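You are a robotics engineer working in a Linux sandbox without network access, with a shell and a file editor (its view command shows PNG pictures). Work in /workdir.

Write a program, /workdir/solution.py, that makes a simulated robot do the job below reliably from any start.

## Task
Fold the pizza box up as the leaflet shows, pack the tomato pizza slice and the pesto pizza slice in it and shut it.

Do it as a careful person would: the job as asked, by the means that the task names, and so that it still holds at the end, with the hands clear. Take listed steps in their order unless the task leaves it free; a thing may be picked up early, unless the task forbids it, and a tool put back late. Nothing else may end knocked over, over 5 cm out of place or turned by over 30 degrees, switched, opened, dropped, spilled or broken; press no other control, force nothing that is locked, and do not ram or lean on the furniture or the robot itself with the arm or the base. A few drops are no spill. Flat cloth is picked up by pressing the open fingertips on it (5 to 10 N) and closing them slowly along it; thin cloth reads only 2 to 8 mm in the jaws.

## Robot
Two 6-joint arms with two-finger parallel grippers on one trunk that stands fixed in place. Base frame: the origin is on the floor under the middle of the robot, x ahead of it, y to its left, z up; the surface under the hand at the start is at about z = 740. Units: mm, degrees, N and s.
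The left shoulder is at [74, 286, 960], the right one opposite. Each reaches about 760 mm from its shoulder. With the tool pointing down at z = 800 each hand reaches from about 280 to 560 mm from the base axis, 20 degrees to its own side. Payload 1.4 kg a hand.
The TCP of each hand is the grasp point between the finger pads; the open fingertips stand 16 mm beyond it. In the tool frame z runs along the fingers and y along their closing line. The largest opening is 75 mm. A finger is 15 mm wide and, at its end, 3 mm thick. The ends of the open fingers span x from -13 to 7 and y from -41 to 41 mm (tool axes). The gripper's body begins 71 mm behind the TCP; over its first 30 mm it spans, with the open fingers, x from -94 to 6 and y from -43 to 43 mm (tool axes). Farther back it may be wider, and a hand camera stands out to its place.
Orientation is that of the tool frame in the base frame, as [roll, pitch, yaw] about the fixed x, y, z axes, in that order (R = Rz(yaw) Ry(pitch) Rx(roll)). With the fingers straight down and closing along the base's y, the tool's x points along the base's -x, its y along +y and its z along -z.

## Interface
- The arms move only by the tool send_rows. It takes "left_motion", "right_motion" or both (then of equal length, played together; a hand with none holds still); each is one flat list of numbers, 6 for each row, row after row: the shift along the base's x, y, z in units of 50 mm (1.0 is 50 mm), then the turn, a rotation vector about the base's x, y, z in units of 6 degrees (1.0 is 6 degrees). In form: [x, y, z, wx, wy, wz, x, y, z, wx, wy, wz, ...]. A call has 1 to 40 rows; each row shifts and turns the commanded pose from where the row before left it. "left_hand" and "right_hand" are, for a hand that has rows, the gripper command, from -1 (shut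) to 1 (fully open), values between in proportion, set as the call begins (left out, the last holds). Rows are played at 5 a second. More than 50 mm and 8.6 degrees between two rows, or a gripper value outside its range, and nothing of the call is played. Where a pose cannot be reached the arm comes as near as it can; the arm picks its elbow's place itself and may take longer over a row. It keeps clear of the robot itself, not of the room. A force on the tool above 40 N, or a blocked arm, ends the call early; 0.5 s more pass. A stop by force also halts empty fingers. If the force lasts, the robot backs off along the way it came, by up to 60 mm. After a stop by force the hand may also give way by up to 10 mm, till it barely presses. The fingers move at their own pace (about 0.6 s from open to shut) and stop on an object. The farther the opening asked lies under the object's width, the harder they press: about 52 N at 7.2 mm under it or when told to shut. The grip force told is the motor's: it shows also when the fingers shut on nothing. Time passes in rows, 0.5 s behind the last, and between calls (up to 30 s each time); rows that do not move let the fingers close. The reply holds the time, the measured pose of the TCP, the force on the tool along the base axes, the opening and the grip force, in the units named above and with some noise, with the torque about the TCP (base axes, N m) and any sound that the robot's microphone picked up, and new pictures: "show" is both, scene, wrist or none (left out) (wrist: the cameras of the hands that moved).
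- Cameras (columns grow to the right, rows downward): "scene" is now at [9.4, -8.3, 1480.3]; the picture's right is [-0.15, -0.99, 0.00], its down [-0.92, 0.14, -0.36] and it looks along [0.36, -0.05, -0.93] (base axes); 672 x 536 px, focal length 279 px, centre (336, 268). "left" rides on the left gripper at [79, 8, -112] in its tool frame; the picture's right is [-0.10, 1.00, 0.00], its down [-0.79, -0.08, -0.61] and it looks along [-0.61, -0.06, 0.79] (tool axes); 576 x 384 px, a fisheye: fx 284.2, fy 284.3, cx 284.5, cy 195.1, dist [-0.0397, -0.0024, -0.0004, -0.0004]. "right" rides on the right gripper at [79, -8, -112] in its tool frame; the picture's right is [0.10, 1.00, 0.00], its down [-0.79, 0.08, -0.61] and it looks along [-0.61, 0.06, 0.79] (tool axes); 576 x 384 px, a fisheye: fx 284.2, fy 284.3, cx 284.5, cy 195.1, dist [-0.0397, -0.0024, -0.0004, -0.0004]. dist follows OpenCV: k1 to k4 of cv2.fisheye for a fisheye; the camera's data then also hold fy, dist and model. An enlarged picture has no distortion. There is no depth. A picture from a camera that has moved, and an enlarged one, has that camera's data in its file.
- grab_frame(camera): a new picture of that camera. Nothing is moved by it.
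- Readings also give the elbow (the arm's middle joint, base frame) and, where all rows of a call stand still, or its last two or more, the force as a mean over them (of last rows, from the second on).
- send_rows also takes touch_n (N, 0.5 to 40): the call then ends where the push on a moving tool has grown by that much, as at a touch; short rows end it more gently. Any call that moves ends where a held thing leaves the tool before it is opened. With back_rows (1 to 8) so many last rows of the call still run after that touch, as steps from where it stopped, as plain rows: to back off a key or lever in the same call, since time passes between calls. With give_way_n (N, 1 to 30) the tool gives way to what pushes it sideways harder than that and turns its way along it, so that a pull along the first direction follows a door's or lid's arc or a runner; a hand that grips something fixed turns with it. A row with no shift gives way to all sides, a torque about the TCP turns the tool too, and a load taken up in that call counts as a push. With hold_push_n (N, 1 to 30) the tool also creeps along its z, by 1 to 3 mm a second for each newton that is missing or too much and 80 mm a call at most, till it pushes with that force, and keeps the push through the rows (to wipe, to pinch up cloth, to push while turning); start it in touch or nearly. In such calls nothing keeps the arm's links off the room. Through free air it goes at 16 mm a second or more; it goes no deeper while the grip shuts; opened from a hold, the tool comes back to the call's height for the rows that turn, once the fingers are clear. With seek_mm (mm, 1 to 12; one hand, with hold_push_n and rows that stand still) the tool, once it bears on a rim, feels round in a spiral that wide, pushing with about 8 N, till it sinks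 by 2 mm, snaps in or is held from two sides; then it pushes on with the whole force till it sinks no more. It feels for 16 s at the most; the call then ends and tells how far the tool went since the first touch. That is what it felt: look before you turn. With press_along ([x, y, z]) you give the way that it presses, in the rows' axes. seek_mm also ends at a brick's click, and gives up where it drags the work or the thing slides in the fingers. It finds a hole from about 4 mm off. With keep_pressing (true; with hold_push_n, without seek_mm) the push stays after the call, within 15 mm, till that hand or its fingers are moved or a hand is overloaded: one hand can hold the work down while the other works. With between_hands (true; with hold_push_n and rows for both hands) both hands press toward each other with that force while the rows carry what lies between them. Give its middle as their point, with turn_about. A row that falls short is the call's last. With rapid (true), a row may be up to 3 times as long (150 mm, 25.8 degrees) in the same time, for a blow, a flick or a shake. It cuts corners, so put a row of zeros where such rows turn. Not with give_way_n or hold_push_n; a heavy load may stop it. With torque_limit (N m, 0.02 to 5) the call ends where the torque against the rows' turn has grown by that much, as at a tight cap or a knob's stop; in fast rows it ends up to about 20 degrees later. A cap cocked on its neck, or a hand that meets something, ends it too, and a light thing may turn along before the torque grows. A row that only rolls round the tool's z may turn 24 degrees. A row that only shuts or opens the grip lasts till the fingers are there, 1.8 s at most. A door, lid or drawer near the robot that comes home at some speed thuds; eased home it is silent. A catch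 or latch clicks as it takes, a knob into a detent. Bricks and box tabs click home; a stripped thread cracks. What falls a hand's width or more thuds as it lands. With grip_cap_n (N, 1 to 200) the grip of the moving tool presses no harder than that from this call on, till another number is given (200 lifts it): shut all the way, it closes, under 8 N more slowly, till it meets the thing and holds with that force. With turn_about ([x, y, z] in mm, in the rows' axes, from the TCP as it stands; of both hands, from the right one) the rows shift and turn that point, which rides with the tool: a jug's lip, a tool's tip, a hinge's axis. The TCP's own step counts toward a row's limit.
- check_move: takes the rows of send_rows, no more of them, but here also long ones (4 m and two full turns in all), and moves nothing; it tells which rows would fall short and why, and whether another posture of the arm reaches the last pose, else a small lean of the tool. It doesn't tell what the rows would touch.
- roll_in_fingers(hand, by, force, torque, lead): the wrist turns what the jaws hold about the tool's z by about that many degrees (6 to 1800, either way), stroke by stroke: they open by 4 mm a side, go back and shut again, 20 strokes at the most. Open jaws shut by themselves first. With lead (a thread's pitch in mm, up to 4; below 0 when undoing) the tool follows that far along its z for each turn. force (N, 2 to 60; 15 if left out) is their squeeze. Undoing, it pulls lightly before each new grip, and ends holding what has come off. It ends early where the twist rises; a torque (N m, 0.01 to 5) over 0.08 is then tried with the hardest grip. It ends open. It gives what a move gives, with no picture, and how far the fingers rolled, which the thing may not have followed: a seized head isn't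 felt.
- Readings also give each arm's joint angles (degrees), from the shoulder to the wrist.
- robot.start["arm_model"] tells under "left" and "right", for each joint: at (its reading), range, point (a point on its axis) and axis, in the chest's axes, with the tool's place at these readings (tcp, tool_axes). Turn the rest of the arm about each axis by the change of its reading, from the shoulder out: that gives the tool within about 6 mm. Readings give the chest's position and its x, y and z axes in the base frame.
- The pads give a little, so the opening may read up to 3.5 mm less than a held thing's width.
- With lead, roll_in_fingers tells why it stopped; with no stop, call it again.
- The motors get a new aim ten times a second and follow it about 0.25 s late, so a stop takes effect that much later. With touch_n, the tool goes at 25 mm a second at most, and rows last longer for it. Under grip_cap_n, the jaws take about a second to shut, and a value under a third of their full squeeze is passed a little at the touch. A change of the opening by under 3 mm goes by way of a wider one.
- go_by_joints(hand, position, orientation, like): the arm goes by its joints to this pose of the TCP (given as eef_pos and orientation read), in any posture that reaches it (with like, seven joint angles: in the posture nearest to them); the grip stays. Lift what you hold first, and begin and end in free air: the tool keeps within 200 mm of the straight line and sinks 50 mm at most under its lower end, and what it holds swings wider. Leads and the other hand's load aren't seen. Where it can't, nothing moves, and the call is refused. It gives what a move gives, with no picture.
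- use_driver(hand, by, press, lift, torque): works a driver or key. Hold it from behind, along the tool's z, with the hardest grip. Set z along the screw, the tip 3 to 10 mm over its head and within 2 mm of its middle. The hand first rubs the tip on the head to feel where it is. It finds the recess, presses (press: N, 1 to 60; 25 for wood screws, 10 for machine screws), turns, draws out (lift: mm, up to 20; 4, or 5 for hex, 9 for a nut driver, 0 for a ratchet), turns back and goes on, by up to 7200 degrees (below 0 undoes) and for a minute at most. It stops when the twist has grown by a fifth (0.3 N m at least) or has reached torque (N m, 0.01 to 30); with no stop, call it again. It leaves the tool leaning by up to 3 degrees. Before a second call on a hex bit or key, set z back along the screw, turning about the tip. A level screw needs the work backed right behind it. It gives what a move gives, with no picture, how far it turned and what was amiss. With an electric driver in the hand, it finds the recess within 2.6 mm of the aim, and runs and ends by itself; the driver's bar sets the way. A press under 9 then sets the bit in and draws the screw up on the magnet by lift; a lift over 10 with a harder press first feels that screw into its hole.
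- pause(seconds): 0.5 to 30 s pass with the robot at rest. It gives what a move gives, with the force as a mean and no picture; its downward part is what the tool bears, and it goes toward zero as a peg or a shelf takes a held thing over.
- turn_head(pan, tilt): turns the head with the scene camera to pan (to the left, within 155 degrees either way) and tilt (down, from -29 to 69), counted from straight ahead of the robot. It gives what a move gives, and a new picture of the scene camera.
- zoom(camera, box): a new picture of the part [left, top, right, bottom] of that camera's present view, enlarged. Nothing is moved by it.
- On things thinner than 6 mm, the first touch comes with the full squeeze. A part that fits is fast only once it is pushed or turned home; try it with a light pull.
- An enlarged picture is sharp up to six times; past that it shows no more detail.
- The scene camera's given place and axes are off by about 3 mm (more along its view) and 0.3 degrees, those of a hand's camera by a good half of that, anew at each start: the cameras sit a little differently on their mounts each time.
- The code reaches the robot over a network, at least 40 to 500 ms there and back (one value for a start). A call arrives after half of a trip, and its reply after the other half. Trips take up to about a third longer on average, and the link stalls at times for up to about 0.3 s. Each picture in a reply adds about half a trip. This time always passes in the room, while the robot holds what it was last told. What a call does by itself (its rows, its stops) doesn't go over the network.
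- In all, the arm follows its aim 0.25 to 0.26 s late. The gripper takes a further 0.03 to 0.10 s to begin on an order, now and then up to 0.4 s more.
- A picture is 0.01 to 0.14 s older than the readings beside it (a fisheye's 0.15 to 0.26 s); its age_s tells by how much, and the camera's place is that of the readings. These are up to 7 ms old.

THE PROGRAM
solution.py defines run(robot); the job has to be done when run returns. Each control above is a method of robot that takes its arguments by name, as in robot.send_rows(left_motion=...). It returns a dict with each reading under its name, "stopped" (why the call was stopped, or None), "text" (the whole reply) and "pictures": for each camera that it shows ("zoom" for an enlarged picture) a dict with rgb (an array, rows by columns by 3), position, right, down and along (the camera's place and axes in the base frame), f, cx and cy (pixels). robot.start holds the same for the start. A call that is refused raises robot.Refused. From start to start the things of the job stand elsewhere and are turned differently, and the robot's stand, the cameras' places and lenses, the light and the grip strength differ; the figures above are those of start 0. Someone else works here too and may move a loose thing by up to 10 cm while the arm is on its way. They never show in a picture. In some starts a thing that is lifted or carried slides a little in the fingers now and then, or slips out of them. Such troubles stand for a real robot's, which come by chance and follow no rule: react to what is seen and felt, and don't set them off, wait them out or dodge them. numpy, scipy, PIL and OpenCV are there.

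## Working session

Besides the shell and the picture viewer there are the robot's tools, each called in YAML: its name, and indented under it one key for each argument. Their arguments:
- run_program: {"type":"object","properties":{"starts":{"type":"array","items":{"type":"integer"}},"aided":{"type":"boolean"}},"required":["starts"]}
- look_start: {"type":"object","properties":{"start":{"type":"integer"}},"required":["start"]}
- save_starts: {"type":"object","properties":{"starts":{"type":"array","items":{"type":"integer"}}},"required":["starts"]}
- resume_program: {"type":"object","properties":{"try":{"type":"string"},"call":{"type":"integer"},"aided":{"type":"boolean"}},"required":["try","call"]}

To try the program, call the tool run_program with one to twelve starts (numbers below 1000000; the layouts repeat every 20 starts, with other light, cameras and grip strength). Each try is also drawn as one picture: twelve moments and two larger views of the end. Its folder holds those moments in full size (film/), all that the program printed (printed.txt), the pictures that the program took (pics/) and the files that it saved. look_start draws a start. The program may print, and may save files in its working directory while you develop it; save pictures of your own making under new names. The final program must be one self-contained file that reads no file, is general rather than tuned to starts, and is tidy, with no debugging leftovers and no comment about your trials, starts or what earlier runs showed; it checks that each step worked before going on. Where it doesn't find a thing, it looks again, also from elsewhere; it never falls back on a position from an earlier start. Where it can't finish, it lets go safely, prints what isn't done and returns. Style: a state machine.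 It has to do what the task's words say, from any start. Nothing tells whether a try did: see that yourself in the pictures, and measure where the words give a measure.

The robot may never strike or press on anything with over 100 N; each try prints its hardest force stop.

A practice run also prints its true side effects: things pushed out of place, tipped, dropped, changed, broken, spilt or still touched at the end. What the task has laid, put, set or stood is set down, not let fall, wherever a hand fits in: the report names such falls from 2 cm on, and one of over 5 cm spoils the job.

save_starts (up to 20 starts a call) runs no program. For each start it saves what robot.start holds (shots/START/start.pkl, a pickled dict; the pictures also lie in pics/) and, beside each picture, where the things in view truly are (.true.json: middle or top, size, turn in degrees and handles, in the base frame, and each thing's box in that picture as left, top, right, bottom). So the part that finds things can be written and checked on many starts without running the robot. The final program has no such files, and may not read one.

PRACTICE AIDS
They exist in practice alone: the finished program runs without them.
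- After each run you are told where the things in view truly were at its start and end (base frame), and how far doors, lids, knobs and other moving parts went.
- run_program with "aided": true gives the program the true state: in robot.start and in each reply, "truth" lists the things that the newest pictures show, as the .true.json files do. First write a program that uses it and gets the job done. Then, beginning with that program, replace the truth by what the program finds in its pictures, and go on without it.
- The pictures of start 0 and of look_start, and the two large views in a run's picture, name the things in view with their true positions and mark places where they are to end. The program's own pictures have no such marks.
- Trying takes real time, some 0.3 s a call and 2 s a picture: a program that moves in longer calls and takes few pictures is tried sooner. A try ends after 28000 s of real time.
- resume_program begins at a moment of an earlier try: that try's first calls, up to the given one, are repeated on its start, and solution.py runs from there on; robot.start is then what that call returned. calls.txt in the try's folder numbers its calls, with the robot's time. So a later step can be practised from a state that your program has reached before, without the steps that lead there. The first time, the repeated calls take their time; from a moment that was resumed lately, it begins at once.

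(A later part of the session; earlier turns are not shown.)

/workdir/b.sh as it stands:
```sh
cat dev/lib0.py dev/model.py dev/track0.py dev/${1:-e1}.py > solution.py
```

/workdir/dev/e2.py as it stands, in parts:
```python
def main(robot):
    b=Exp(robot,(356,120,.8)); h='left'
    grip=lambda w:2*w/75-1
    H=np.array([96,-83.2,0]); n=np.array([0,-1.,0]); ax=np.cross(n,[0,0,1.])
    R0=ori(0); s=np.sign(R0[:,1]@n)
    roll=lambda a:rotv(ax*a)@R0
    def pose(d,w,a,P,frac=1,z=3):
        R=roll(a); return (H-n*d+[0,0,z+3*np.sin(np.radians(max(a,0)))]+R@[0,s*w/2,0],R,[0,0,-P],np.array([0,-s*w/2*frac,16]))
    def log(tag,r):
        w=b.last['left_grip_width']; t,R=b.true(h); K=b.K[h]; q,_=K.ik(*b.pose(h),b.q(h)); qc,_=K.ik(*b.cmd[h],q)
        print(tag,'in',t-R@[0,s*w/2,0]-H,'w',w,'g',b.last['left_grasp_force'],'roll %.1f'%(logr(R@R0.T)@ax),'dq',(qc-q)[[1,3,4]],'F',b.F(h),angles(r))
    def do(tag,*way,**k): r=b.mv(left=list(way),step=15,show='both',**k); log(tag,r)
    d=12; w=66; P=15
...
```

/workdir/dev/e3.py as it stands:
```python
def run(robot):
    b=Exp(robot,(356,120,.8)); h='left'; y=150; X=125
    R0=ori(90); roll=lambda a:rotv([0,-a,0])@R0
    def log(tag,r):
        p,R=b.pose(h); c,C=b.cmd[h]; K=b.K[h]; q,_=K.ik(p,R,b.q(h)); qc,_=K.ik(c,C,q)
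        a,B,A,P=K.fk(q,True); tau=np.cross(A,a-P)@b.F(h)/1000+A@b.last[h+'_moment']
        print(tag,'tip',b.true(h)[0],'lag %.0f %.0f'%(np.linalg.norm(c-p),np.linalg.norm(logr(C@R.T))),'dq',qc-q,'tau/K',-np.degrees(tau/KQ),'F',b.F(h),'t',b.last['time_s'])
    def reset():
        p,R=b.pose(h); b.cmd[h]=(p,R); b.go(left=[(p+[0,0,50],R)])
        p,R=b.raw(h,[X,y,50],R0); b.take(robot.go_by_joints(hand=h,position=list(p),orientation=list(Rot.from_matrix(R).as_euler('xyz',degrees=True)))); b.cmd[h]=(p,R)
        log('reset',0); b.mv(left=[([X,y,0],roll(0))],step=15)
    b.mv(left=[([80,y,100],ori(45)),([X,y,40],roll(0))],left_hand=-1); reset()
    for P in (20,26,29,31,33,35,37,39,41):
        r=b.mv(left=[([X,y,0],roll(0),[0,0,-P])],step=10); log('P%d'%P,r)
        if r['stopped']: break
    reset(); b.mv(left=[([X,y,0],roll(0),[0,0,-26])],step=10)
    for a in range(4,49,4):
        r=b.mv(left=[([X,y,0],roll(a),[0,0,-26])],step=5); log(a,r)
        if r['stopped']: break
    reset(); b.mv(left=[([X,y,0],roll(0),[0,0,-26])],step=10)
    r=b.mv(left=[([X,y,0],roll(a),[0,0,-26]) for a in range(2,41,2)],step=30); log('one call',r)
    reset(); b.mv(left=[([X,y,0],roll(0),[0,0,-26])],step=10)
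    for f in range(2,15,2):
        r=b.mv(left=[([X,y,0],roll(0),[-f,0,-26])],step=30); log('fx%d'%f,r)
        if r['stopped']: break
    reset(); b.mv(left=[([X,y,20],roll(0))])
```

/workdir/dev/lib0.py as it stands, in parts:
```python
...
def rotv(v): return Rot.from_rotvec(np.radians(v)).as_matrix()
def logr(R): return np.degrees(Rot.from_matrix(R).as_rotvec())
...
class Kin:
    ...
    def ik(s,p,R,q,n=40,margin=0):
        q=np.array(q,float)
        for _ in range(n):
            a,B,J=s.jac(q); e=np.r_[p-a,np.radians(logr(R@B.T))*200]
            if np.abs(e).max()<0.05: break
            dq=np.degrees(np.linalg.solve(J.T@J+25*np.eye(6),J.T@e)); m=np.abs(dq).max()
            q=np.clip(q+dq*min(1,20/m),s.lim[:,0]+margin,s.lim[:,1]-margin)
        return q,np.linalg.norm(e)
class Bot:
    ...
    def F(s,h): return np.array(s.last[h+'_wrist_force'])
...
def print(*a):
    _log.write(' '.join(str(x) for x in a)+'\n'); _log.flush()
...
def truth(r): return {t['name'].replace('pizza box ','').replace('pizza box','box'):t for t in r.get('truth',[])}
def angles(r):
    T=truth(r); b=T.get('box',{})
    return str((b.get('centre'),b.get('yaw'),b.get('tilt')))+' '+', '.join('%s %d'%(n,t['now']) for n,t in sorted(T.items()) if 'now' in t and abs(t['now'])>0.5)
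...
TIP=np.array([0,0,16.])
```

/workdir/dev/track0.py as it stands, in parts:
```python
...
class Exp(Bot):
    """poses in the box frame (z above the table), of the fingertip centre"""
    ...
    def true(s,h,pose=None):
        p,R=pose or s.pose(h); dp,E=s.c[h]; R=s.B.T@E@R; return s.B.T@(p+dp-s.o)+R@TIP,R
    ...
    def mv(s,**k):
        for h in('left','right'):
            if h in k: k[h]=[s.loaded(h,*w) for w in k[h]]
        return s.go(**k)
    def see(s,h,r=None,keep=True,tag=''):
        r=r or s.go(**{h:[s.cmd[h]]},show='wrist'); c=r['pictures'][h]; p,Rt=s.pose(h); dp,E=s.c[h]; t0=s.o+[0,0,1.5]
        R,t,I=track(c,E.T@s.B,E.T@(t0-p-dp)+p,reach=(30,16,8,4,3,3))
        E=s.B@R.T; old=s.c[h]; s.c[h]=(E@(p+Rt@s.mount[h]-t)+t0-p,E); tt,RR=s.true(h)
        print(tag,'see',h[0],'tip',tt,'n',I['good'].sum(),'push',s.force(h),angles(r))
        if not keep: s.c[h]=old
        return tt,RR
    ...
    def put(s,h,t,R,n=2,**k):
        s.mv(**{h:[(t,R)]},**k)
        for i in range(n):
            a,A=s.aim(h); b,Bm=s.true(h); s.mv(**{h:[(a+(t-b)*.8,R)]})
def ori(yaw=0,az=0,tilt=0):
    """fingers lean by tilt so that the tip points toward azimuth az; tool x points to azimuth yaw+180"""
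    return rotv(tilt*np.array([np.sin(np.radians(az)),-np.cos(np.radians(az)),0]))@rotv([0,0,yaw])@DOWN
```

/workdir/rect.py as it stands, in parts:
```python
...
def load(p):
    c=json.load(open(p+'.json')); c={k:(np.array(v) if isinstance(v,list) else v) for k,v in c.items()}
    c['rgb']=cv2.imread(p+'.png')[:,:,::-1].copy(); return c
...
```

```bash
cd /workdir && cat $(ls -d runs/*|tail -1)/log.txt
```

```text
 see l tip [  96.9 -103.6   53.3] n 137 push [-1.   1.1  4.8] ([356.0, 120.0, 741.0], 1.0, 0) 
 see l tip [  94.5 -102.3    9.1] n 115 push [-0.1 -0.1  1. ] ([356.0, 120.0, 741.0], 1.0, 0) 
press in [ 0.7 10.9  0.7] w 65.5 g 0.1 roll -2.7 dq [ 5.8 -3.5  0.6] F [-0.3  2.5 14.5] ([356.0, 120.0, 741.0], 1.0, 0) 
shut in [1.4 7.8 0.7] w 56.7 g 9.2 roll -2.7 dq [ 5.3 -3.7  0.3] F [ 1.6 -1.3 14.9] ([356.0, 118.0, 742.0], 1.0, 0) 
8 in [2.5 9.8 0.7] w 56.2 g 6.0 roll 8.0 dq [ 5.  -1.7  1.5] F [ 2.1 -2.7 15.3] ([356.0, 118.0, 742.0], 1.0, 0) right front ear 13
16 in [2.  5.  0.9] w 46.3 g 0.0 roll 15.7 dq [ 4.7 -0.3  3. ] F [ 2.1 -1.3 13.6] ([356.0, 120.0, 742.0], 1.0, 0) right front ear 4
24 in [3.5 3.6 0.6] w 22.5 g 0.0 roll 22.9 dq [4.4 1.1 4.4] F [ 0.3 -0.4 12.1] ([357.0, 118.0, 742.0], 1.0, 0) right front ear 4
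32 in [3.4 1.6 0.5] w 0.1 g 0.1 roll 30.6 dq [3.8 1.6 6.6] F [-0.5 -3.3 10.9] ([357.0, 115.0, 742.0], 1.0, 0) right front ear 4
open in [2.9 5.6 2.3] w 65.9 g 0.1 roll 33.3 dq [2.4 2.3 4.5] F [-0.6 -0.7  4.7] ([357.0, 121.0, 742.0], 1.0, 0) right front ear 4
back in [2.3 3.6 1.8] w 65.9 g 0.0 roll -0.2 dq [ 2.6 -1.5  1. ] F [ 1.5 -2.6  6.9] ([357.0, 121.0, 742.0], 1.0, 0) right front ear 4
shut in [2.7 3.3 0.5] w 49.2 g 7.5 roll -1.0 dq [ 4.5 -4.   0.4] F [ 0.3 -0.7 14.8] ([357.0, 120.0, 742.0], 1.0, 0) right front ear 4
10 in [3.5 2.6 0.5] w 45.8 g 6.2 roll 11.0 dq [ 4.9 -0.3  2.8] F [ 0.3 -1.4 13.7] ([357.0, 121.0, 742.0], 1.0, 0) right front ear 16
20 in [4.  2.2 0.9] w 43.6 g 10.4 roll 20.7 dq [4.3 0.7 5. ] F [ 1.5 -2.8 14.6] ([357.0, 122.0, 742.0], 1.0, 0) right front ear 26
30 in [4.  2.9 0.9] w 43.6 g 10.2 roll 30.4 dq [4.  1.5 7.1] F [-1.7 -2.  11.6] ([357.0, 122.0, 742.0], 1.0, 0) right front ear 36
open in [3.3 6.9 2.4] w 65.0 g 0.0 roll 30.8 dq [2.5 1.9 3.8] F [-0.2 -2.5  4.5] ([355.0, 126.0, 742.0], 1.0, 0) right front ear 12
back in [1.7 5.8 1.5] w 65.5 g 0.2 roll -0.3 dq [ 2.6 -1.7  1. ] F [-3.1  1.2  7.6] ([355.0, 126.0, 742.0], 1.0, 0) right front ear 6
shut in [2.4 3.7 0.7] w 44.0 g 12.0 roll -1.2 dq [ 5.3 -3.   0.2] F [ 2.2 -2.8 14.3] ([356.0, 125.0, 742.0], 1.0, 0) right front ear 4
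10 in [2.6 5.1 0.7] w 44.0 g 11.0 roll 10.6 dq [ 4.6 -1.1  2.8] F [ 3.1 -2.2 15.3] ([356.0, 125.0, 742.0], 1.0, 0) right front ear 16
20 in [2.7 5.8 1. ] w 44.0 g 11.2 roll 20.2 dq [4.6 0.5 4.7] F [ 1.7 -2.  14.3] ([356.0, 125.0, 742.0], 1.0, 0) right front ear 26
close in [ 5.1 -2.5 13.8] w 15.7 g 32.1 roll 12.1 dq [3.3 0.2 2.9] F [-0.5 -1.5  9.8] ([357.0, 142.0, 742.0], 1.0, 0) right front ear 25
('pinch', 0) in [ 4.8 -7.6 13.2] w 11.6 g 29.9 roll 2.4 dq [2.5 0.2 1.9] F [-3.9 -0.1  6. ] ([357.0, 142.0, 742.0], 1.0, 0) right front ear 21
open in [ 2.4 14.   2.2] w 70.5 g 0.1 roll 0.3 dq [ 1.  -1.3  0.2] F [-0.9  0.9  2.7] ([355.0, 149.0, 742.0], 3.0, 0) 
close in [ 1.2 -3.   2.2] w 0.0 g 0.8 roll 0.1 dq [1.6 0.1 0.3] F [ 2.2 -1.5  3.5] ([355.0, 144.0, 742.0], 2.0, 0) 
('pinch', 20) in [ 1.7 -2.1  2.4] w 0.0 g 0.0 roll 19.7 dq [0.9 0.1 1.3] F [ 1.1 -1.4  2.9] ([355.0, 144.0, 742.0], 2.0, 0) 
open in [3.5 7.8 2.2] w 70.1 g 0.1 roll 1.4 dq [2.6 1.5 0.6] F [-1.   0.3  4.6] ([354.0, 151.0, 742.0], 3.0, 0) 
close in [ 2.1 -2.9  2.1] w 0.0 g 3.2 roll 0.0 dq [ 1.3 -0.3  0.2] F [0.  0.  2.9] ([354.0, 150.0, 742.0], 2.0, 0) 
('pinch', 40) in [ 2.6 -2.2  2.9] w 0.0 g 2.9 roll 39.2 dq [1.  1.  1.7] F [ 1.2 -1.   2.6] ([354.0, 150.0, 742.0], 2.0, 0) 
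open in [2.2 1.  2.1] w 70.1 g 0.0 roll 2.5 dq [2.4 1.7 1.6] F [-4.1  0.7  3.6] ([354.0, 152.0, 742.0], 3.0, 0) 
close in [ 0.8 -2.   1.8] w 0.0 g 18.1 roll 0.0 dq [ 1.6 -0.   0.3] F [-1.1  1.1  3.6] ([352.0, 155.0, 742.0], 3.0, 0) 
```

```bash
cd /workdir && python3 - <<'E'
s=open('dev/e2.py').read()
s=s[:s.index("    d=12;")]+'''    d=24; w=75; P=19
    b.mv(left=[pose(d,w,-3,0,z=55)],left_hand=grip(w)); b.see(h)
    b.mv(left=[pose(d,w,-3,0,z=9)]); b.see(h)
    b.mv(left=[pose(d,w,-3,0,z=0)])
    do('press',pose(d,w,-3.5,P,.7))
    for cyc,(wc,steps) in enumerate(((64,(8,16,24,30)),(60,(15,30)),(56,(15,25)))):
        do('shut',pose(d,wc+4,-3,P,.8),left_hand=grip(wc-2),grip_cap_n=15,still=4)
        for a in steps: do(a,pose(d,b.last['left_grip_width'],a,P))
        if cyc==2: break
        do('open',pose(d,75,a,8),left_hand=grip(75),still=1)
        do('back',pose(d,75,-2,8))
    do('close',pose(4,30,20,12),left_hand=grip(28),grip_cap_n=40,still=3)
    do('close',pose(3,3,0,6),left_hand=-1,grip_cap_n=40,still=4)
    for a in (0,20,40):
        do(('pinch',a),pose(1,3,a,4),left_hand=-1,grip_cap_n=40,still=2)
        do('open',pose(12,70,0,6),left_hand=grip(70),still=2)
        do('close',pose(3,3,0,8),left_hand=-1,grip_cap_n=40,still=8)
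'''
open('dev/e2.py','w').write(s)
E
sh b.sh e2
```

```text
(no output)
```

run_program:
  starts: [6]
  aided: true

```text
start 6: the program ran to its end; ended at 45 s after 26 calls; force stops 1, the hardest at 40 N; side effects: pizza front is still touched; pizza right front ear is still touched; picture: runs/022_start6/film.png
truly, at the start (base frame, mm): pizza box middle [356.0, 120.0, 741.0], turned 1.0 degrees; tomato pizza slice middle [458.0, -245.0, 763.0], turned -113.0 degrees; pizza box inside top [356.0, 122.0, 743.0], turned 1.0 degrees; pesto pizza slice middle [547.0, -290.0, 763.0], turned -120.0 degrees; pizza box lid flap middle [352.0, 421.0, 741.0], turned to 0.0 degrees (shut 90.0, open 0.0); pizza box lid middle [353.0, 326.0, 741.0], turned to 0.0 degrees (shut 90.0, open 0.0); pizza box right lid wing middle [444.0, 330.0, 741.0], turned to 0.0 degrees (shut 90.0, open 0.0); pizza box left lid wing middle [262.0, 327.0, 741.0], turned to 0.0 degrees (shut 90.0, open 0.0); slim beaker middle [400.0, -790.0, 796.0], turned -90.0 degrees; pizza box back wall middle [354.0, 226.0, 741.0], turned to -0.0 degrees (shut 90.0, open 0.0); pizza box right back ear middle [454.0, 226.0, 741.0], turned to 0.0 degrees (shut 90.0, open 0.0); beaker ring middle [256.0, -839.0, 748.0], turned -82.0 degrees; pizza box left back ear middle [255.0, 223.0, 741.0], turned to 0.0 degrees (shut 90.0, open 0.0); spacer tube middle [430.0, -900.0, 790.0], turned -90.0 degrees; leaflet middle [656.0, 231.0, 873.0], turned -80.0 degrees; serving board middle [502.0, -267.0, 746.0], turned -116.0 degrees
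truly, at the end (base frame, mm): pizza box middle [358.0, 137.0, 742.0], turned 1.0 degrees; tomato pizza slice middle [458.0, -245.0, 763.0], turned -113.0 degrees; pizza box inside top [358.0, 138.0, 743.0], turned 1.0 degrees; pesto pizza slice middle [547.0, -290.0, 763.0], turned -120.0 degrees; pizza box right front ear middle [460.0, 37.0, 754.0], turned to 32.5 degrees (shut 90.0, open 0.0); pizza box front wall middle [361.0, 31.0, 742.0], turned to 2.3 degrees (shut 90.0, open 0.0); pizza box wall top middle [361.0, 10.0, 743.0], turned to -0.0 degrees (shut 90.0, open 0.0); pizza box inner wall middle [362.0, -12.0, 744.0], turned to -0.0 degrees (shut 90.0, open 0.0); pizza box right side middle [458.0, 139.0, 741.0], turned to -0.0 degrees (shut 90.0, open 0.0); pizza box left front ear middle [261.0, 28.0, 742.0], turned to 0.2 degrees (shut 90.0, open 0.0); pizza box right back ear middle [455.0, 243.0, 742.0], turned to 0.1 degrees (shut 90.0, open 0.0); pizza box left side middle [258.0, 134.0, 742.0], turned to -0.0 degrees (shut 90.0, open 0.0); pizza box back wall middle [356.0, 242.0, 742.0], turned to -0.0 degrees (shut 90.0, open 0.0); pizza box left back ear middle [256.0, 239.0, 742.0], turned to 0.0 degrees (shut 90.0, open 0.0); leaflet middle [656.0, 231.0, 873.0], turned -80.0 degrees; slim beaker middle [400.0, -790.0, 796.0], turned -90.0 degrees
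truly, parts that move: pizza box lid flap turns from 90 (shut) to 0 (open) degrees: 0 at the start, 0 to 0 on the way, 0 at the end; pizza box lid turns from 90 (shut) to 0 (open) degrees: 0 at the start, 0 to 0 on the way, 0 at the end; pizza box right lid wing turns from 90 (shut) to 0 (open) degrees: 0 at the start, 0 to 0 on the way, 0 at the end; pizza box left lid wing turns from 90 (shut) to 0 (open) degrees: 0 at the start, 0 to 0 on the way, 0 at the end; pizza box back wall turns from 90 (shut) to 0 (open) degrees: -0 at the start, -0.3 to -0 on the way, -0 at the end; pizza box right back ear turns from 90 (shut) to 0 (open) degrees: 0 at the start, 0 to 0.1 on the way, 0.1 at the end; pizza box left back ear turns from 90 (shut) to 0 (open) degrees: 0 at the start, 0 to 0 on the way, 0 at the end; pizza box right front ear turns from 90 (shut) to 0 (open) degrees: 0 at the start, 0 to 86.8 on the way, 32.5 at the end
```

```bash
cd /workdir && cat $(ls -d runs/*|tail -1)/log.txt
```

```text
 see l tip [ 96.2 -96.7  53.7] n 143 push [-0.3  0.3  0.9] ([356.0, 120.0, 741.0], 1.0, 0) 
 see l tip [ 94.1 -96.5   7.4] n 116 push [ 0.2 -0.3 -0.2] ([356.0, 120.0, 741.0], 1.0, 0) 
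press in [-1.2 21.8 -0.5] w 74.4 g 0.0 roll -2.3 dq [ 6.  -6.2  0.9] F [-3.6  4.  18.3] ([356.0, 120.0, 742.0], 1.0, 0) 
shut in [-0.5 20.7 -0.6] w 68.6 g 10.7 roll -2.3 dq [ 5.7 -6.1  0.2] F [-1.9  0.9 17.8] ([356.0, 119.0, 742.0], 1.0, 0) 
8 in [ 0.4 21.1 -0.7] w 67.0 g 10.1 roll 7.6 dq [ 5.7 -3.5  1.2] F [ 1.4 -1.2 16.6] ([356.0, 119.0, 742.0], 1.0, 0) right front ear 14
16 in [ 0.8 19.3 -0.3] w 62.7 g 2.6 roll 15.6 dq [ 5.3 -2.1  3.6] F [-0.2  0.2 17.4] ([356.0, 120.0, 742.0], 1.0, 0) right front ear 25
24 in [ 1.  19.8 -0. ] w 61.5 g 0.2 roll 23.3 dq [ 5.5 -0.4  5.6] F [ 2.5 -1.5 17. ] ([356.0, 120.0, 742.0], 1.0, 0) right front ear 10
30 in [ 1.1 20.2 -0.4] w 61.1 g 0.0 roll 29.4 dq [5.4 0.4 7.5] F [ 1.  -1.4 16.9] ([356.0, 120.0, 742.0], 1.0, 0) right front ear 10
open in [ 1.6 19.2  1.9] w 74.7 g 0.1 roll 30.6 dq [2.4 1.3 3.6] F [-1.3 -0.1  5.3] ([356.0, 120.0, 742.0], 1.0, 0) right front ear 10
back in [ 0.4 18.   1.1] w 74.8 g 0.0 roll -0.6 dq [ 2.7 -1.7  0.6] F [-2.8  0.7  7.5] ([356.0, 120.0, 742.0], 1.0, 0) right front ear 10
shut in [ 0.7 16.7 -0.7] w 62.6 g 11.6 roll -1.8 dq [ 5.5 -5.8  0.6] F [ 0.6 -1.2 18.4] ([356.0, 119.0, 742.0], 1.0, 0) right front ear 10
15 in [ 1.2 16.3 -0.2] w 58.8 g 6.0 roll 15.1 dq [ 5.2 -2.   3.9] F [ 0.2 -1.5 16.9] ([356.0, 119.0, 742.0], 1.0, 0) right front ear 33
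30 in [ 1.6 17.1 -0.1] w 56.8 g 0.2 roll 29.7 dq [5.3 0.8 7.8] F [ 1.4 -2.9 15.9] ([356.0, 119.0, 742.0], 1.0, 0) right front ear 48
open in [ 1.9 17.7  2. ] w 74.5 g 0.0 roll 30.8 dq [2.3 1.6 3.7] F [-1.8 -1.   5.6] ([356.0, 120.0, 742.0], 1.0, 0) right front ear 20
back in [ 0.9 16.7  0.9] w 74.9 g 0.1 roll -0.3 dq [ 2.9 -1.2  0.8] F [-3.4  1.   7.8] ([356.0, 120.0, 742.0], 1.0, 0) right front ear 20
shut in [ 1.  15.8 -0.6] w 58.9 g 11.3 roll -2.0 dq [ 5.5 -5.6  0.4] F [ 0.6 -1.1 18.1] ([356.0, 119.0, 742.0], 1.0, 0) right front ear 20
15 in [ 1.  16.4 -0.3] w 55.1 g 2.7 roll 15.0 dq [ 5.3 -1.8  3.9] F [ 0.7 -1.  17.8] ([356.0, 119.0, 742.0], 1.0, 0) right front ear 44
25 in [ 1.5 16.9 -0.2] w 54.0 g 0.0 roll 24.7 dq [ 5.2 -0.2  6.6] F [ 1.2 -2.5 16.7] ([356.0, 119.0, 742.0], 1.0, 0) right front ear 55
close in [1.5 4.1 8.4] w 31.0 g 20.2 roll 20.1 dq [ 4.4 -1.1  4.4] F [-1.1 -0.4 14.9] ([356.0, 130.0, 742.0], 2.0, 0) right front ear 47
close in [ 2.4  0.3 26.1] w 9.8 g 29.0 roll 1.0 dq [ 4.  -3.6  1.3] F [-2.2  1.1 13.8] ([357.0, 132.0, 742.0], 2.0, 0) right front ear 61
('pinch', 0) in [ 1.2 10.2 31.6] w 2.3 g 28.7 roll -1.8 dq [ 3.8 -5.7 -1.1] F [-3.4  4.2 13.4] ([357.0, 132.0, 742.0], 2.0, 0) right front ear 86
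  NOTE stopped in row 3 (left hand): the force on the tool passed its limit at 40 N (the readings are from after the stop); the commanded pose is now the measured one
HALT stopped in row 3 (left hand): the force on the tool passed its limit at 40 N (the readings are from after the stop); the commanded pose is now the measured one
```

```bash
cd /workdir && python3 - <<'E'
s=open('dev/e2.py').read()
s=s.replace("H=np.array([96,-83.2,0]); n=np.array([0,-1.,0])","H=np.array([81.5,0,0]); n=np.array([1.,0,0])").replace("R0=ori(0)","R0=ori(90)")
s=s.replace("'F',b.F(h),angles(r))","'F',b.F(h),'M',np.array(b.last[h+'_moment'])*10,angles(r))")
s=s[:s.index("    d=24;")]+'''    d=33; w=75; P=24; W=lambda:b.last['left_grip_width']
    b.mv(left=[([80,0,100],ori(45)),pose(d,w,-3,0,z=55)],left_hand=grip(w)); b.see(h)
    b.mv(left=[pose(d,w,-3,0,z=9)]); b.see(h)
    b.mv(left=[pose(d,w,-3,0,z=1)])
    do('press',pose(d,w,-3,14,.7))
    for cyc,(wc,steps) in enumerate(((68,(8,13)),(64,(8,13,16)),(60,(8,13,17)),(58,(8,13,17)),(56,(8,13,17)))):
        do('shut',pose(d,wc,-3,14,.8),left_hand=-1,grip_cap_n=10,still=4)
        b.mv(left=[pose(d,W(),-2,P)],step=10); w0=W()
        for a in steps:
            do(a,pose(d,w0,a,P,1.2),left_hand=grip(w0-10),grip_cap_n=19)
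            if b.last['left_grasp_force']<5: break
        if cyc==4: break
        do('open',pose(d,75,a,10),left_hand=grip(75),still=1)
        b.mv(left=[pose(d,75,-2.5,12,.8)])
    for w in (45,35,25): do('close',pose(d,w,17,20),left_hand=grip(w-3),grip_cap_n=60,still=2)
'''
open('dev/e2.py','w').write(s)
E
sh b.sh e2
```

```text
(no output)
```

run_program:
  starts: [6]
  aided: true

```text
start 6: the program ran to its end; ended at 72 s after 42 calls; force stops 0; side effects: pizza is still touched; picture: runs/023_start6/film.png
truly, at the start (base frame, mm): pizza box middle [356.0, 120.0, 741.0], turned 1.0 degrees; tomato pizza slice middle [458.0, -245.0, 763.0], turned -113.0 degrees; pizza box inside top [356.0, 122.0, 743.0], turned 1.0 degrees; pesto pizza slice middle [547.0, -290.0, 763.0], turned -120.0 degrees; pizza box lid flap middle [352.0, 421.0, 741.0], turned to 0.0 degrees (shut 90.0, open 0.0); pizza box lid middle [353.0, 326.0, 741.0], turned to 0.0 degrees (shut 90.0, open 0.0); pizza box right lid wing middle [444.0, 330.0, 741.0], turned to 0.0 degrees (shut 90.0, open 0.0); pizza box left lid wing middle [262.0, 327.0, 741.0], turned to 0.0 degrees (shut 90.0, open 0.0); slim beaker middle [400.0, -790.0, 796.0], turned -90.0 degrees; pizza box back wall middle [354.0, 226.0, 741.0], turned to -0.0 degrees (shut 90.0, open 0.0); pizza box right back ear middle [454.0, 226.0, 741.0], turned to 0.0 degrees (shut 90.0, open 0.0); beaker ring middle [256.0, -839.0, 748.0], turned -82.0 degrees; pizza box left back ear middle [255.0, 223.0, 741.0], turned to 0.0 degrees (shut 90.0, open 0.0); spacer tube middle [430.0, -900.0, 790.0], turned -90.0 degrees; leaflet middle [656.0, 231.0, 873.0], turned -80.0 degrees; serving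 board middle [502.0, -267.0, 746.0], turned -116.0 degrees
truly, at the end (base frame, mm): pizza box middle [335.0, 126.0, 741.0], turned 0.0 degrees; tomato pizza slice middle [458.0, -245.0, 763.0], turned -113.0 degrees; pizza box inside top [335.0, 128.0, 743.0], turned 0.0 degrees; pesto pizza slice middle [547.0, -290.0, 763.0], turned -120.0 degrees; pizza box right side middle [435.0, 127.0, 747.0], turned to 16.9 degrees (shut 90.0, open 0.0); pizza box right back ear middle [434.0, 231.0, 747.0], turned to 0.1 degrees (shut 90.0, open 0.0); pizza box right front ear middle [435.0, 21.0, 747.0], turned to 0.0 degrees (shut 90.0, open 0.0); pizza box back wall middle [335.0, 231.0, 742.0], turned to 0.2 degrees (shut 90.0, open 0.0); pizza box front wall middle [336.0, 21.0, 742.0], turned to 0.2 degrees (shut 90.0, open 0.0); pizza box wall top middle [336.0, -1.0, 742.0], turned to -0.0 degrees (shut 90.0, open 0.0); pizza box inner wall middle [336.0, -23.0, 742.0], turned to -0.0 degrees (shut 90.0, open 0.0); pizza box left side middle [235.0, 125.0, 742.0], turned to 0.0 degrees (shut 90.0, open 0.0); pizza box right lid wing middle [425.0, 334.0, 742.0], turned to 0.2 degrees (shut 90.0, open 0.0); pizza box left back ear middle [235.0, 230.0, 742.0], turned to 0.1 degrees (shut 90.0, open 0.0); pizza box left front ear middle [236.0, 20.0, 742.0], turned to 0.1 degrees (shut 90.0, open 0.0); pizza box lid middle [334.0, 331.0, 742.0], turned to -0.1 degrees (shut 90.0, open 0.0)
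truly, parts that move: pizza box lid flap turns from 90 (shut) to 0 (open) degrees: 0 at the start, 0 to 0 on the way, 0 at the end; pizza box lid turns from 90 (shut) to 0 (open) degrees: 0 at the start, -0.2 to 0 on the way, -0.1 at the end; pizza box right lid wing turns from 90 (shut) to 0 (open) degrees: 0 at the start, 0 to 0.2 on the way, 0.2 at the end; pizza box left lid wing turns from 90 (shut) to 0 (open) degrees: 0 at the start, 0 to 0 on the way, 0 at the end; pizza box back wall turns from 90 (shut) to 0 (open) degrees: -0 at the start, -0 to 0.2 on the way, 0.2 at the end; pizza box right back ear turns from 90 (shut) to 0 (open) degrees: 0 at the start, 0 to 0.1 on the way, 0.1 at the end; pizza box left back ear turns from 90 (shut) to 0 (open) degrees: 0 at the start, 0 to 0.1 on the way, 0.1 at the end; pizza box right side turns from 90 (shut) to 0 (open) degrees: 0 at the start, 0 to 38.3 on the way, 16.9 at the end
```

```bash
cd /workdir && cat $(ls -d runs/*|tail -1)/log.txt
```

```text
 see l tip [87.3  3.3 54.4] n 179 push [ 0.1 -0.4 -0.9] ([356.0, 120.0, 741.0], 1.0, 0) 
 see l tip [86.2  0.8  8.7] n 153 push [-0.1 -0.2 -0.1] ([356.0, 120.0, 741.0], 1.0, 0) 
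press in [-32.4   3.1   1. ] w 74.7 g 0.1 roll -2.5 dq [ 4.  -1.2  3.7] F [-4.5 -0.2 14.2] M [ 0.2 -5.3  0.9] ([356.0, 120.0, 741.0], 1.0, 0) 
shut in [-28.    2.2   0.8] w 64.8 g 11.0 roll -2.0 dq [ 3.8 -0.9  3.7] F [ 2.3  0.6 13.8] M [ 0.2  4.7 -0.6] ([357.0, 120.0, 741.0], 1.0, 0) 
8 in [-30.9   2.7  -0.9] w 64.0 g 15.1 roll 8.1 dq [5.4 2.2 6.4] F [ 1.5 -0.3 23. ] M [-0.9  9.7 -0.9] ([357.0, 120.0, 741.0], 1.0, 0) right side 19
13 in [-30.1   5.1  -2.1] w 59.8 g 11.1 roll 13.3 dq [5.5 5.8 4.8] F [ 1.9  0.  19.4] M [ 0.9  6.5 -0.9] ([357.0, 120.0, 741.0], 1.0, 0) right side 28
open in [-25.4   3.3   1. ] w 74.2 g 0.0 roll 15.0 dq [2.5 4.3 0.7] F [0.5 0.4 4.8] M [-0.1  0.7  0. ] ([355.0, 121.0, 741.0], 1.0, 0) right side 9
shut in [-21.1   2.1   0.7] w 55.9 g 8.0 roll -1.2 dq [ 3.7 -0.4  3.2] F [-1.   0.6 12.9] M [-0.2  2.9  0.8] ([356.0, 122.0, 741.0], 1.0, 0) right side 10
8 in [-25.9   4.4  -2.1] w 54.3 g 16.3 roll 9.3 dq [5.4 4.1 5. ] F [ 1.5  0.  21.9] M [-0.1  7.1  0.1] ([356.0, 122.0, 741.0], 1.0, 0) right side 27
13 in [-21.2   4.9  -2. ] w 47.7 g 9.9 roll 14.7 dq [5.2 7.7 3.8] F [ 2.7 -0.2 18.1] M [-1.2  4.7  1. ] ([356.0, 122.0, 741.0], 1.0, 0) right side 34
16 in [-21.    5.   -2.3] w 47.2 g 7.1 roll 17.6 dq [4.9 9.5 3.2] F [ 2.8 -0.6 18.2] M [ 0.6  4.6 -1.2] ([356.0, 122.0, 741.0], 1.0, 0) right side 38
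open in [-22.9   4.2   0.8] w 74.7 g 0.1 roll 18.3 dq [2.2 5.2 0. ] F [ 1.6 -0.5  6.1] M [0.1 1.  0.1] ([350.0, 123.0, 741.0], 1.0, 0) right side 14
shut in [-16.6   4.2   0.7] w 46.7 g 6.8 roll -0.7 dq [4.  0.4 3. ] F [ 2.   0.4 13. ] M [ 0.5  3.8 -2.4] ([352.0, 123.0, 741.0], 1.0, 0) right side 15
8 in [-14.2   6.2  -1.9] w 36.6 g 11.3 roll 11.5 dq [5.4 7.2 3.3] F [ 1.2  0.7 18.2] M [-0.4  3.4 -1.2] ([349.0, 124.0, 741.0], 1.0, 0) right side 29
13 in [-14.    7.3  -2.2] w 33.8 g 7.8 roll 16.0 dq [ 4.9 10.   2.5] F [ 3.4 -0.3 17.6] M [-0.2  3.6 -1.1] ([348.0, 124.0, 741.0], 1.0, 0) right side 33
17 in [-14.6   7.3  -2.7] w 34.0 g 7.1 roll 19.8 dq [ 4.4 12.2  1.4] F [ 5.   0.  18.5] M [ 1.   3.4 -1.8] ([348.0, 124.0, 741.0], 1.0, 0) right side 37
open in [-26.2   6.3   0.8] w 74.7 g 0.0 roll 18.7 dq [ 2.4  4.6 -0.4] F [1.1 0.  6.4] M [ 0.3  1.4 -0.2] ([333.0, 125.0, 741.0], 1.0, 0) right side 15
shut in [-22.5   6.4   0.7] w 44.2 g 0.2 roll -1.9 dq [ 4.1 -0.5  3. ] F [-1.2  1.4 13.7] M [-0.2  3.  -0.2] ([336.0, 125.0, 741.0], 1.0, 0) right side 15
8 in [-25.9   9.1  -2. ] w 34.4 g 15.1 roll 9.6 dq [5.8 5.8 3.5] F [ 1.8  0.7 20.9] M [ 0.7  4.3 -0.9] ([336.0, 125.0, 741.0], 1.0, 0) right side 28
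13 in [-26.2   9.2  -2.5] w 34.1 g 15.9 roll 14.3 dq [5.4 8.4 2.4] F [ 2.3  1.9 20.9] M [-0.6  3.7 -1.5] ([336.0, 125.0, 741.0], 1.0, 0) right side 33
17 in [-26.5   9.2  -2.8] w 33.7 g 16.0 roll 18.3 dq [ 5.2 11.   1.6] F [ 3.2  1.3 19. ] M [-0.4  3.2 -1.3] ([336.0, 125.0, 741.0], 1.0, 0) right side 37
open in [-27.6   7.4   0.9] w 74.3 g 0.1 roll 18.3 dq [ 2.4  4.1 -0.3] F [0.7 0.5 5.5] M [-0.2  0.9  0.3] ([331.0, 126.0, 741.0], 0.0, 0) right side 16
shut in [-24.2   7.4   0.7] w 49.9 g 0.1 roll -1.7 dq [ 3.9 -0.5  2.8] F [ 1.5  0.8 14.7] M [-0.7  3.6 -0.7] ([333.0, 126.0, 741.0], 0.0, 0) right side 16
8 in [-28.5   9.7  -2. ] w 34.5 g 15.2 roll 8.6 dq [5.5 4.6 3.8] F [ 1.8  2.1 22.9] M [-0.4  4.2 -1.3] ([334.0, 126.0, 741.0], 0.0, 0) right side 29
13 in [-28.7   9.9  -2.4] w 34.0 g 15.2 roll 13.5 dq [5.4 7.6 2.9] F [ 3.5  1.3 19.2] M [-0.3  3.1 -1.5] ([334.0, 126.0, 741.0], 0.0, 0) right side 34
17 in [-28.9  10.   -2.7] w 33.5 g 15.1 roll 17.3 dq [5.2 9.5 1.9] F [ 2.9 -0.1 18. ] M [-0.5  3.3 -1.1] ([334.0, 126.0, 741.0], 0.0, 0) right side 38
close in [-25.4   9.3  -1.1] w 40.6 g 0.0 roll 18.7 dq [4.7 9.6 0.6] F [ 0.6  0.3 16.2] M [-0.6  1.8  0. ] ([335.0, 126.0, 741.0], 0.0, 0) right side 16
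close in [-27.2  10.   -1.9] w 31.3 g 0.1 roll 17.8 dq [4.4 9.  0.7] F [ 2.8  0.4 15.1] M [0.  1.5 0.1] ([335.0, 126.0, 741.0], 0.0, 0) right side 16
close in [-27.4  10.2  -2.5] w 21.7 g 0.0 roll 17.7 dq [4.2 9.5 0.6] F [ 3.1 -0.5 15.3] M [ 0.   0.5 -0.2] ([335.0, 126.0, 741.0], 0.0, 0) right side 16
```

```bash
cd /workdir && cat > dev/t6.py <<'E'
import builtins,os,pickle
os.chdir('/tmp')
exec(open('/workdir/dev/lib0.py').read()); print=builtins.print
exec(open('/workdir/dev/model.py').read()); exec(open('/workdir/dev/track0.py').read())
s=pickle.load(open('/workdir/shots/6/start.pkl','rb')); K=Kin(s['arm_model']['left'])
def feas(t,R):
    p=t-R@TIP; az=np.degrees(np.arctan2(t[1]-300,t[0]-60))
    best=None
    for q0 in ([az,30,90,60,90,0],[az,30,90,60,90,90],[az,30,90,60,90,-90]):
        q,e=K.ik(p,R,q0,n=60)
        if e<1: return q
    return None
for z in (0,40,100,160):
  for a in (-45,-35,-25,-15,0,20,45):
    out=''
    for r in range(160,720,20):
        R=rotv([0,-a,0])@ori(90); q=feas(np.array([60+r,300,740.+z]),R)
        out+=' ...' if q is None else '%4d'%q[3]
    print('z%3d a%3d'%(z,a),out)
print('         ',''.join('%4d'%r for r in range(160,720,20)))
E
python3 dev/t6.py
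```

```text
z  0 a-45   61  65  68  72  76  80  84 ... ... ... ... ... ... ... ... ... ... ... ... ... ... ... ... ... ... ... ... ...
z  0 a-35   51  54  57  60  63  67  71  75  79  84 ... ... ... ... ... ... ... ... ... ... ... ... ... ... ... ... ... ...
z  0 a-25   40  43  45  48  51  54  57  60  64  68  72  77  83 ... ... ... ... ... ... ... ... ... ... ... ... ... ... ...
z  0 a-15   29  31  34  36  38  41  44  46  49  53  56  60  64  69  75  84 ... ... ... ... ... ... ... ... ... ... ... ...
z  0 a  0   12  13  15  16  18  20  22  25  27  30  32  35  38  41  45  49  53  59  67 ... ... ... ... ... ... ... ... ...
z  0 a 20  ... ... -16 -14 -13 -11 -10  -8  -5  -3  -1   1   3   6   8  11  14  18  21  25  29  35  41  53 ... ... ... ...
z  0 a 45  ... ... ... ... ... ... -77 -71 -65 -60 -56 -52 -48 -45 -41 -38 -34 -31 -28 -24 -21 -17 -13  -9  -5   0   5  13
z 40 a-45   68  71  74  78  81  85 ... ... ... ... ... ... ... ... ... ... ... ... ... ... ... ... ... ... ... ... ... ...
z 40 a-35   59  61  64  67  70  73  76  80  84 ... ... ... ... ... ... ... ... ... ... ... ... ... ... ... ... ... ... ...
z 40 a-25   50  52  54  56  58  61  64  67  70  74  78  83 ... ... ... ... ... ... ... ... ... ... ... ... ... ... ... ...
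z 40 a-15   41  42  43  45  47  49  51  54  56  59  62  66  70  75  81 ... ... ... ... ... ... ... ... ... ... ... ... ...
z 40 a  0   28  28  28  28  29  30  32  34  35  37  40  42  45  48  51  55  60  65  74 ... ... ... ... ... ... ... ... ...
z 40 a 20   14   9   6   4   3   3   3   4   5   6   8   9  11  14  16  18  21  24  27  31  35  40  47  62 ... ... ... ...
z 40 a 45  ... ... ... ... ... ... -54 -51 -48 -45 -43 -40 -37 -35 -32 -29 -27 -24 -21 -18 -15 -12  -8  -4   0   3   9  16
z100 a-45   79  82  84  87 ... ... ... ... ... ... ... ... ... ... ... ... ... ... ... ... ... ... ... ... ... ... ... ...
z100 a-35   72  74  76  78  80  83  86 ... ... ... ... ... ... ... ... ... ... ... ... ... ... ... ... ... ... ... ... ...
z100 a-25   65  66  67  69  70  73  75  78  81  84 ... ... ... ... ... ... ... ... ... ... ... ... ... ... ... ... ... ...
z100 a-15   58  58  58  59  60  62  64  65  68  70  73  76  80  86 ... ... ... ... ... ... ... ... ... ... ... ... ... ...
z100 a  0   48  47  46  45  45  46  46  47  48  50  52  54  56  59  62  66  71  77 ... ... ... ... ... ... ... ... ... ...
z100 a 20   40  35  31  27  25  23  22  22  21  22  22  23  25  26  28  30  32  35  38  41  46  51  60 ... ... ... ... ...
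z100 a 45  ... ... ... ... ... -11 -16 -19 -20 -21 -21 -21 -20 -19 -17 -16 -14 -12 -10  -7  -5  -2   0   4   8  12  17  25
z160 a-45  ... ... ... ... ... ... ... ... ... ... ... ... ... ... ... ... ... ... ... ... ... ... ... ... ... ... ... ...
z160 a-35   85  87 ... ... ... ... ... ... ... ... ... ... ... ... ... ... ... ... ... ... ... ... ... ... ... ... ... ...
z160 a-25   79  80  81  82  83  85  87 ... ... ... ... ... ... ... ... ... ... ... ... ... ... ... ... ... ... ... ... ...
z160 a-15   73  73  73  73  74  75  76  78  80  82  85 ... ... ... ... ... ... ... ... ... ... ... ... ... ... ... ... ...
z160 a  0   65  63  62  61  60  60  60  61  62  63  64  66  68  71  74  79  85 ... ... ... ... ... ... ... ... ... ... ...
z160 a 20   57  52  48  45  42  40  39  38  37  37  37  37  38  39  41  42  44  47  50  54  58  66 ... ... ... ... ... ...
z160 a 45   57  47  37  29  21  15   9   5   2   0  -1  -2  -2  -2  -2  -1   0   0   2   4   6   8  11  14  18  22  28  40
           160 180 200 220 240 260 280 300 320 340 360 380 400 420 440 460 480 500 520 540 560 580 600 620 640 660 680 700
```

```bash
cd /workdir && cat > dev/e2.py <<'E'
def main(robot):
    b=Exp(robot,(356,120,.8)); h='left'
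    grip=lambda w:2*w/75-1
    H=np.array([81.5,0,0]); n=np.array([1.,0,0]); Z=np.array([0,0,1.]); ax=np.cross(n,Z); L=36.5
    R0=ori(90); s=np.sign(R0[:,1]@n)
    roll=lambda a,be=0:rotv(ax*a)@rotv(n*be)@R0
    sin=lambda a:np.sin(np.radians(a)); cos=lambda a:np.cos(np.radians(a))
    def pose(d,w,a,P,frac=1,z=3):
        R=roll(a); return (H-n*d+Z*(z+3*sin(max(a,0)))+R@[0,s*w/2,0],R,[0,0,-P],np.array([0,-s*w/2*frac,16]))
    def log(tag,r):
        w=b.last['left_grip_width']; t,R=b.true(h); K=b.K[h]; q,_=K.ik(*b.pose(h),b.q(h)); qc,_=K.ik(*b.cmd[h],q)
        print(tag,'in',t-R@[0,s*w/2,0]-H,'w',w,'g',b.last['left_grasp_force'],'roll %.1f'%(logr(R@R0.T)@ax),'dq',(qc-q)[[1,3,4]],'F',b.F(h),'M',np.array(b.last[h+'_moment'])*10,angles(r))
        return r
    def do(tag,*way,**k): return log(tag,b.mv(left=list(way),step=15,show='both',**k))
    def locate(r):
        T=truth(r); b.o[:2]=T['box']['centre'][:2]; b.B=rotv([0,0,T['box']['yaw']]); return T['right side']['now']
    def clear(a,w):
        t,R=b.true(h); r=b.mv(left=[(t+Z*4,R),(t+Z*4-R[:,2]*30,R),(H+n*15+Z*70,roll(0))],step=10,show='both'); print('clear',angles(r)); return locate(r)
    d=33; w=75; P=22; W=lambda:b.last['left_grip_width']
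    b.mv(left=[([80,0,100],ori(45)),pose(d,w,-3,0,z=55)],left_hand=grip(w)); b.see(h)
    b.mv(left=[pose(d,w,-3,0,z=9)]); b.see(h)
    b.mv(left=[pose(d,w,-3,0,z=1)])
    do('press',pose(d,w,-3,14,.7))
    do('shut',pose(d,68,-3,14,.8),left_hand=-1,grip_cap_n=8,still=3)
    b.mv(left=[pose(d,W(),-2,P)],step=10); w0=W()
    do('roll',pose(d,w0,14,P,1.2),left_hand=grip(w0-10),grip_cap_n=18)
    do('open',pose(d,75,14,5),left_hand=grip(75),still=1)
    th=clear(14,75); w=48; d=3
    b.mv(left=[pose(d,w,-2,0,z=14)],left_hand=grip(w)); b.put(h,*pose(d,w,-2,0,z=6)[:2],n=1)
    b.mv(left=[pose(d,w,-2,0,z=1)]); do('press',pose(d,w,-2,16,.8))
    do('shut',pose(d,38,-2,18,.9),left_hand=grip(28),grip_cap_n=14,still=3)
    do('roll',pose(1,36,8,20),left_hand=grip(28),grip_cap_n=18)
    do('roll',pose(1,36,20,18)); do('roll',pose(1,36,32,14))
    do('open',pose(1,50,32,3),left_hand=grip(50),grip_cap_n=200)
    th=clear(32,50)
    for al,be,aend in ((22,-15,40),(8,0,45)):
        Eb=np.array([L*cos(th)+1.5*sin(th),1.5+L*sin(th)-1.5*cos(th)]); zo=3*sin(al)+6*abs(sin(be))+1
        hc=min((Eb[1]-zo)/cos(al),22); O=Eb-hc*np.array([sin(al),cos(al)]); m=90-al-th; wf=hc*np.tan(np.radians(m))+3/cos(m); print('pinch',th,hc,m,wf)
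        R=roll(-al,be); at=lambda w,ds=0,dz=0:(H+n*(O[0]+ds)+Z*(O[1]+dz)-R@[0,s*w/2,0],R)
        w=wf+10
        b.mv(left=[at(w,8,25)],left_hand=grip(w)); b.put(h,*at(w,6,1),n=1); do('under',at(w,-1,0))
        do('pinch',(*at(wf,0,0),[0,0,-4]),left_hand=-1,grip_cap_n=200,still=3)
        t0,R1=b.true(h); C=H+Z*1.5
        for a in np.linspace(0,aend+al,6)[1:]:
            E=rotv(ax*a); do('turn',(C+E@(t0-C),E@R1,[0,0,-5]))
        for a in np.linspace(0,aend+al,6)[::-1][1:4]:
            E=rotv(ax*a); do('back',(C+E@(t0-C),E@R1,[0,0,-3]))
        do('open',b.true(h),left_hand=grip(30))
        th=clear(0,0)
E
sh b.sh e2
```

```text
(no output)
```

run_program:
  starts: [6]
  aided: true

```text
start 6: the program ran to its end; ended at 82 s after 53 calls; force stops 0; side effects: none; picture: runs/024_start6/film.png
truly, at the start (base frame, mm): pizza box middle [356.0, 120.0, 741.0], turned 1.0 degrees; tomato pizza slice middle [458.0, -245.0, 763.0], turned -113.0 degrees; pizza box inside top [356.0, 122.0, 743.0], turned 1.0 degrees; pesto pizza slice middle [547.0, -290.0, 763.0], turned -120.0 degrees; pizza box lid flap middle [352.0, 421.0, 741.0], turned to 0.0 degrees (shut 90.0, open 0.0); pizza box lid middle [353.0, 326.0, 741.0], turned to 0.0 degrees (shut 90.0, open 0.0); pizza box right lid wing middle [444.0, 330.0, 741.0], turned to 0.0 degrees (shut 90.0, open 0.0); pizza box left lid wing middle [262.0, 327.0, 741.0], turned to 0.0 degrees (shut 90.0, open 0.0); slim beaker middle [400.0, -790.0, 796.0], turned -90.0 degrees; pizza box back wall middle [354.0, 226.0, 741.0], turned to -0.0 degrees (shut 90.0, open 0.0); pizza box right back ear middle [454.0, 226.0, 741.0], turned to 0.0 degrees (shut 90.0, open 0.0); beaker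 ring middle [256.0, -839.0, 748.0], turned -82.0 degrees; pizza box left back ear middle [255.0, 223.0, 741.0], turned to 0.0 degrees (shut 90.0, open 0.0); spacer tube middle [430.0, -900.0, 790.0], turned -90.0 degrees; leaflet middle [656.0, 231.0, 873.0], turned -80.0 degrees; serving board middle [502.0, -267.0, 746.0], turned -116.0 degrees
truly, at the end (base frame, mm): pizza box middle [353.0, 121.0, 741.0], turned 1.0 degrees; tomato pizza slice middle [458.0, -245.0, 763.0], turned -113.0 degrees; pizza box inside top [353.0, 123.0, 743.0], turned 1.0 degrees; pesto pizza slice middle [547.0, -290.0, 763.0], turned -120.0 degrees; pizza box right side middle [441.0, 122.0, 759.0], turned to 71.2 degrees (shut 90.0, open 0.0); pizza box right front ear middle [442.0, 16.0, 759.0], turned to -0.1 degrees (shut 90.0, open 0.0); pizza box right back ear middle [439.0, 226.0, 759.0], turned to 0.1 degrees (shut 90.0, open 0.0); pizza box front wall middle [355.0, 16.0, 742.0], turned to 0.2 degrees (shut 90.0, open 0.0); pizza box back wall middle [352.0, 226.0, 741.0], turned to -0.0 degrees (shut 90.0, open 0.0); pizza box wall top middle [355.0, -6.0, 742.0], turned to -0.0 degrees (shut 90.0, open 0.0); pizza box inner wall middle [355.0, -28.0, 742.0], turned to -0.0 degrees (shut 90.0, open 0.0); pizza box left side middle [253.0, 119.0, 742.0], turned to 0.3 degrees (shut 90.0, open 0.0); leaflet middle [656.0, 231.0, 873.0], turned -80.0 degrees; pizza box right lid wing middle [441.0, 330.0, 742.0], turned to 0.1 degrees (shut 90.0, open 0.0); pizza box left front ear middle [255.0, 14.0, 742.0], turned to 0.1 degrees (shut 90.0, open 0.0); pizza box left back ear middle [252.0, 224.0, 742.0], turned to 0.2 degrees (shut 90.0, open 0.0)
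truly, parts that move: pizza box lid flap turns from 90 (shut) to 0 (open) degrees: 0 at the start, 0 to 0 on the way, 0 at the end; pizza box lid turns from 90 (shut) to 0 (open) degrees: 0 at the start, -0.1 to 0.1 on the way, -0 at the end; pizza box right lid wing turns from 90 (shut) to 0 (open) degrees: 0 at the start, 0 to 0.1 on the way, 0.1 at the end; pizza box left lid wing turns from 90 (shut) to 0 (open) degrees: 0 at the start, 0 to 0 on the way, 0 at the end; pizza box back wall turns from 90 (shut) to 0 (open) degrees: -0 at the start, -0.1 to 0.2 on the way, -0 at the end; pizza box right back ear turns from 90 (shut) to 0 (open) degrees: 0 at the start, 0 to 0.2 on the way, 0.1 at the end; pizza box left back ear turns from 90 (shut) to 0 (open) degrees: 0 at the start, 0 to 0.2 on the way, 0.2 at the end; pizza box right side turns from 90 (shut) to 0 (open) degrees: 0 at the start, 0 to 132.4 on the way, 71.2 at the end
```

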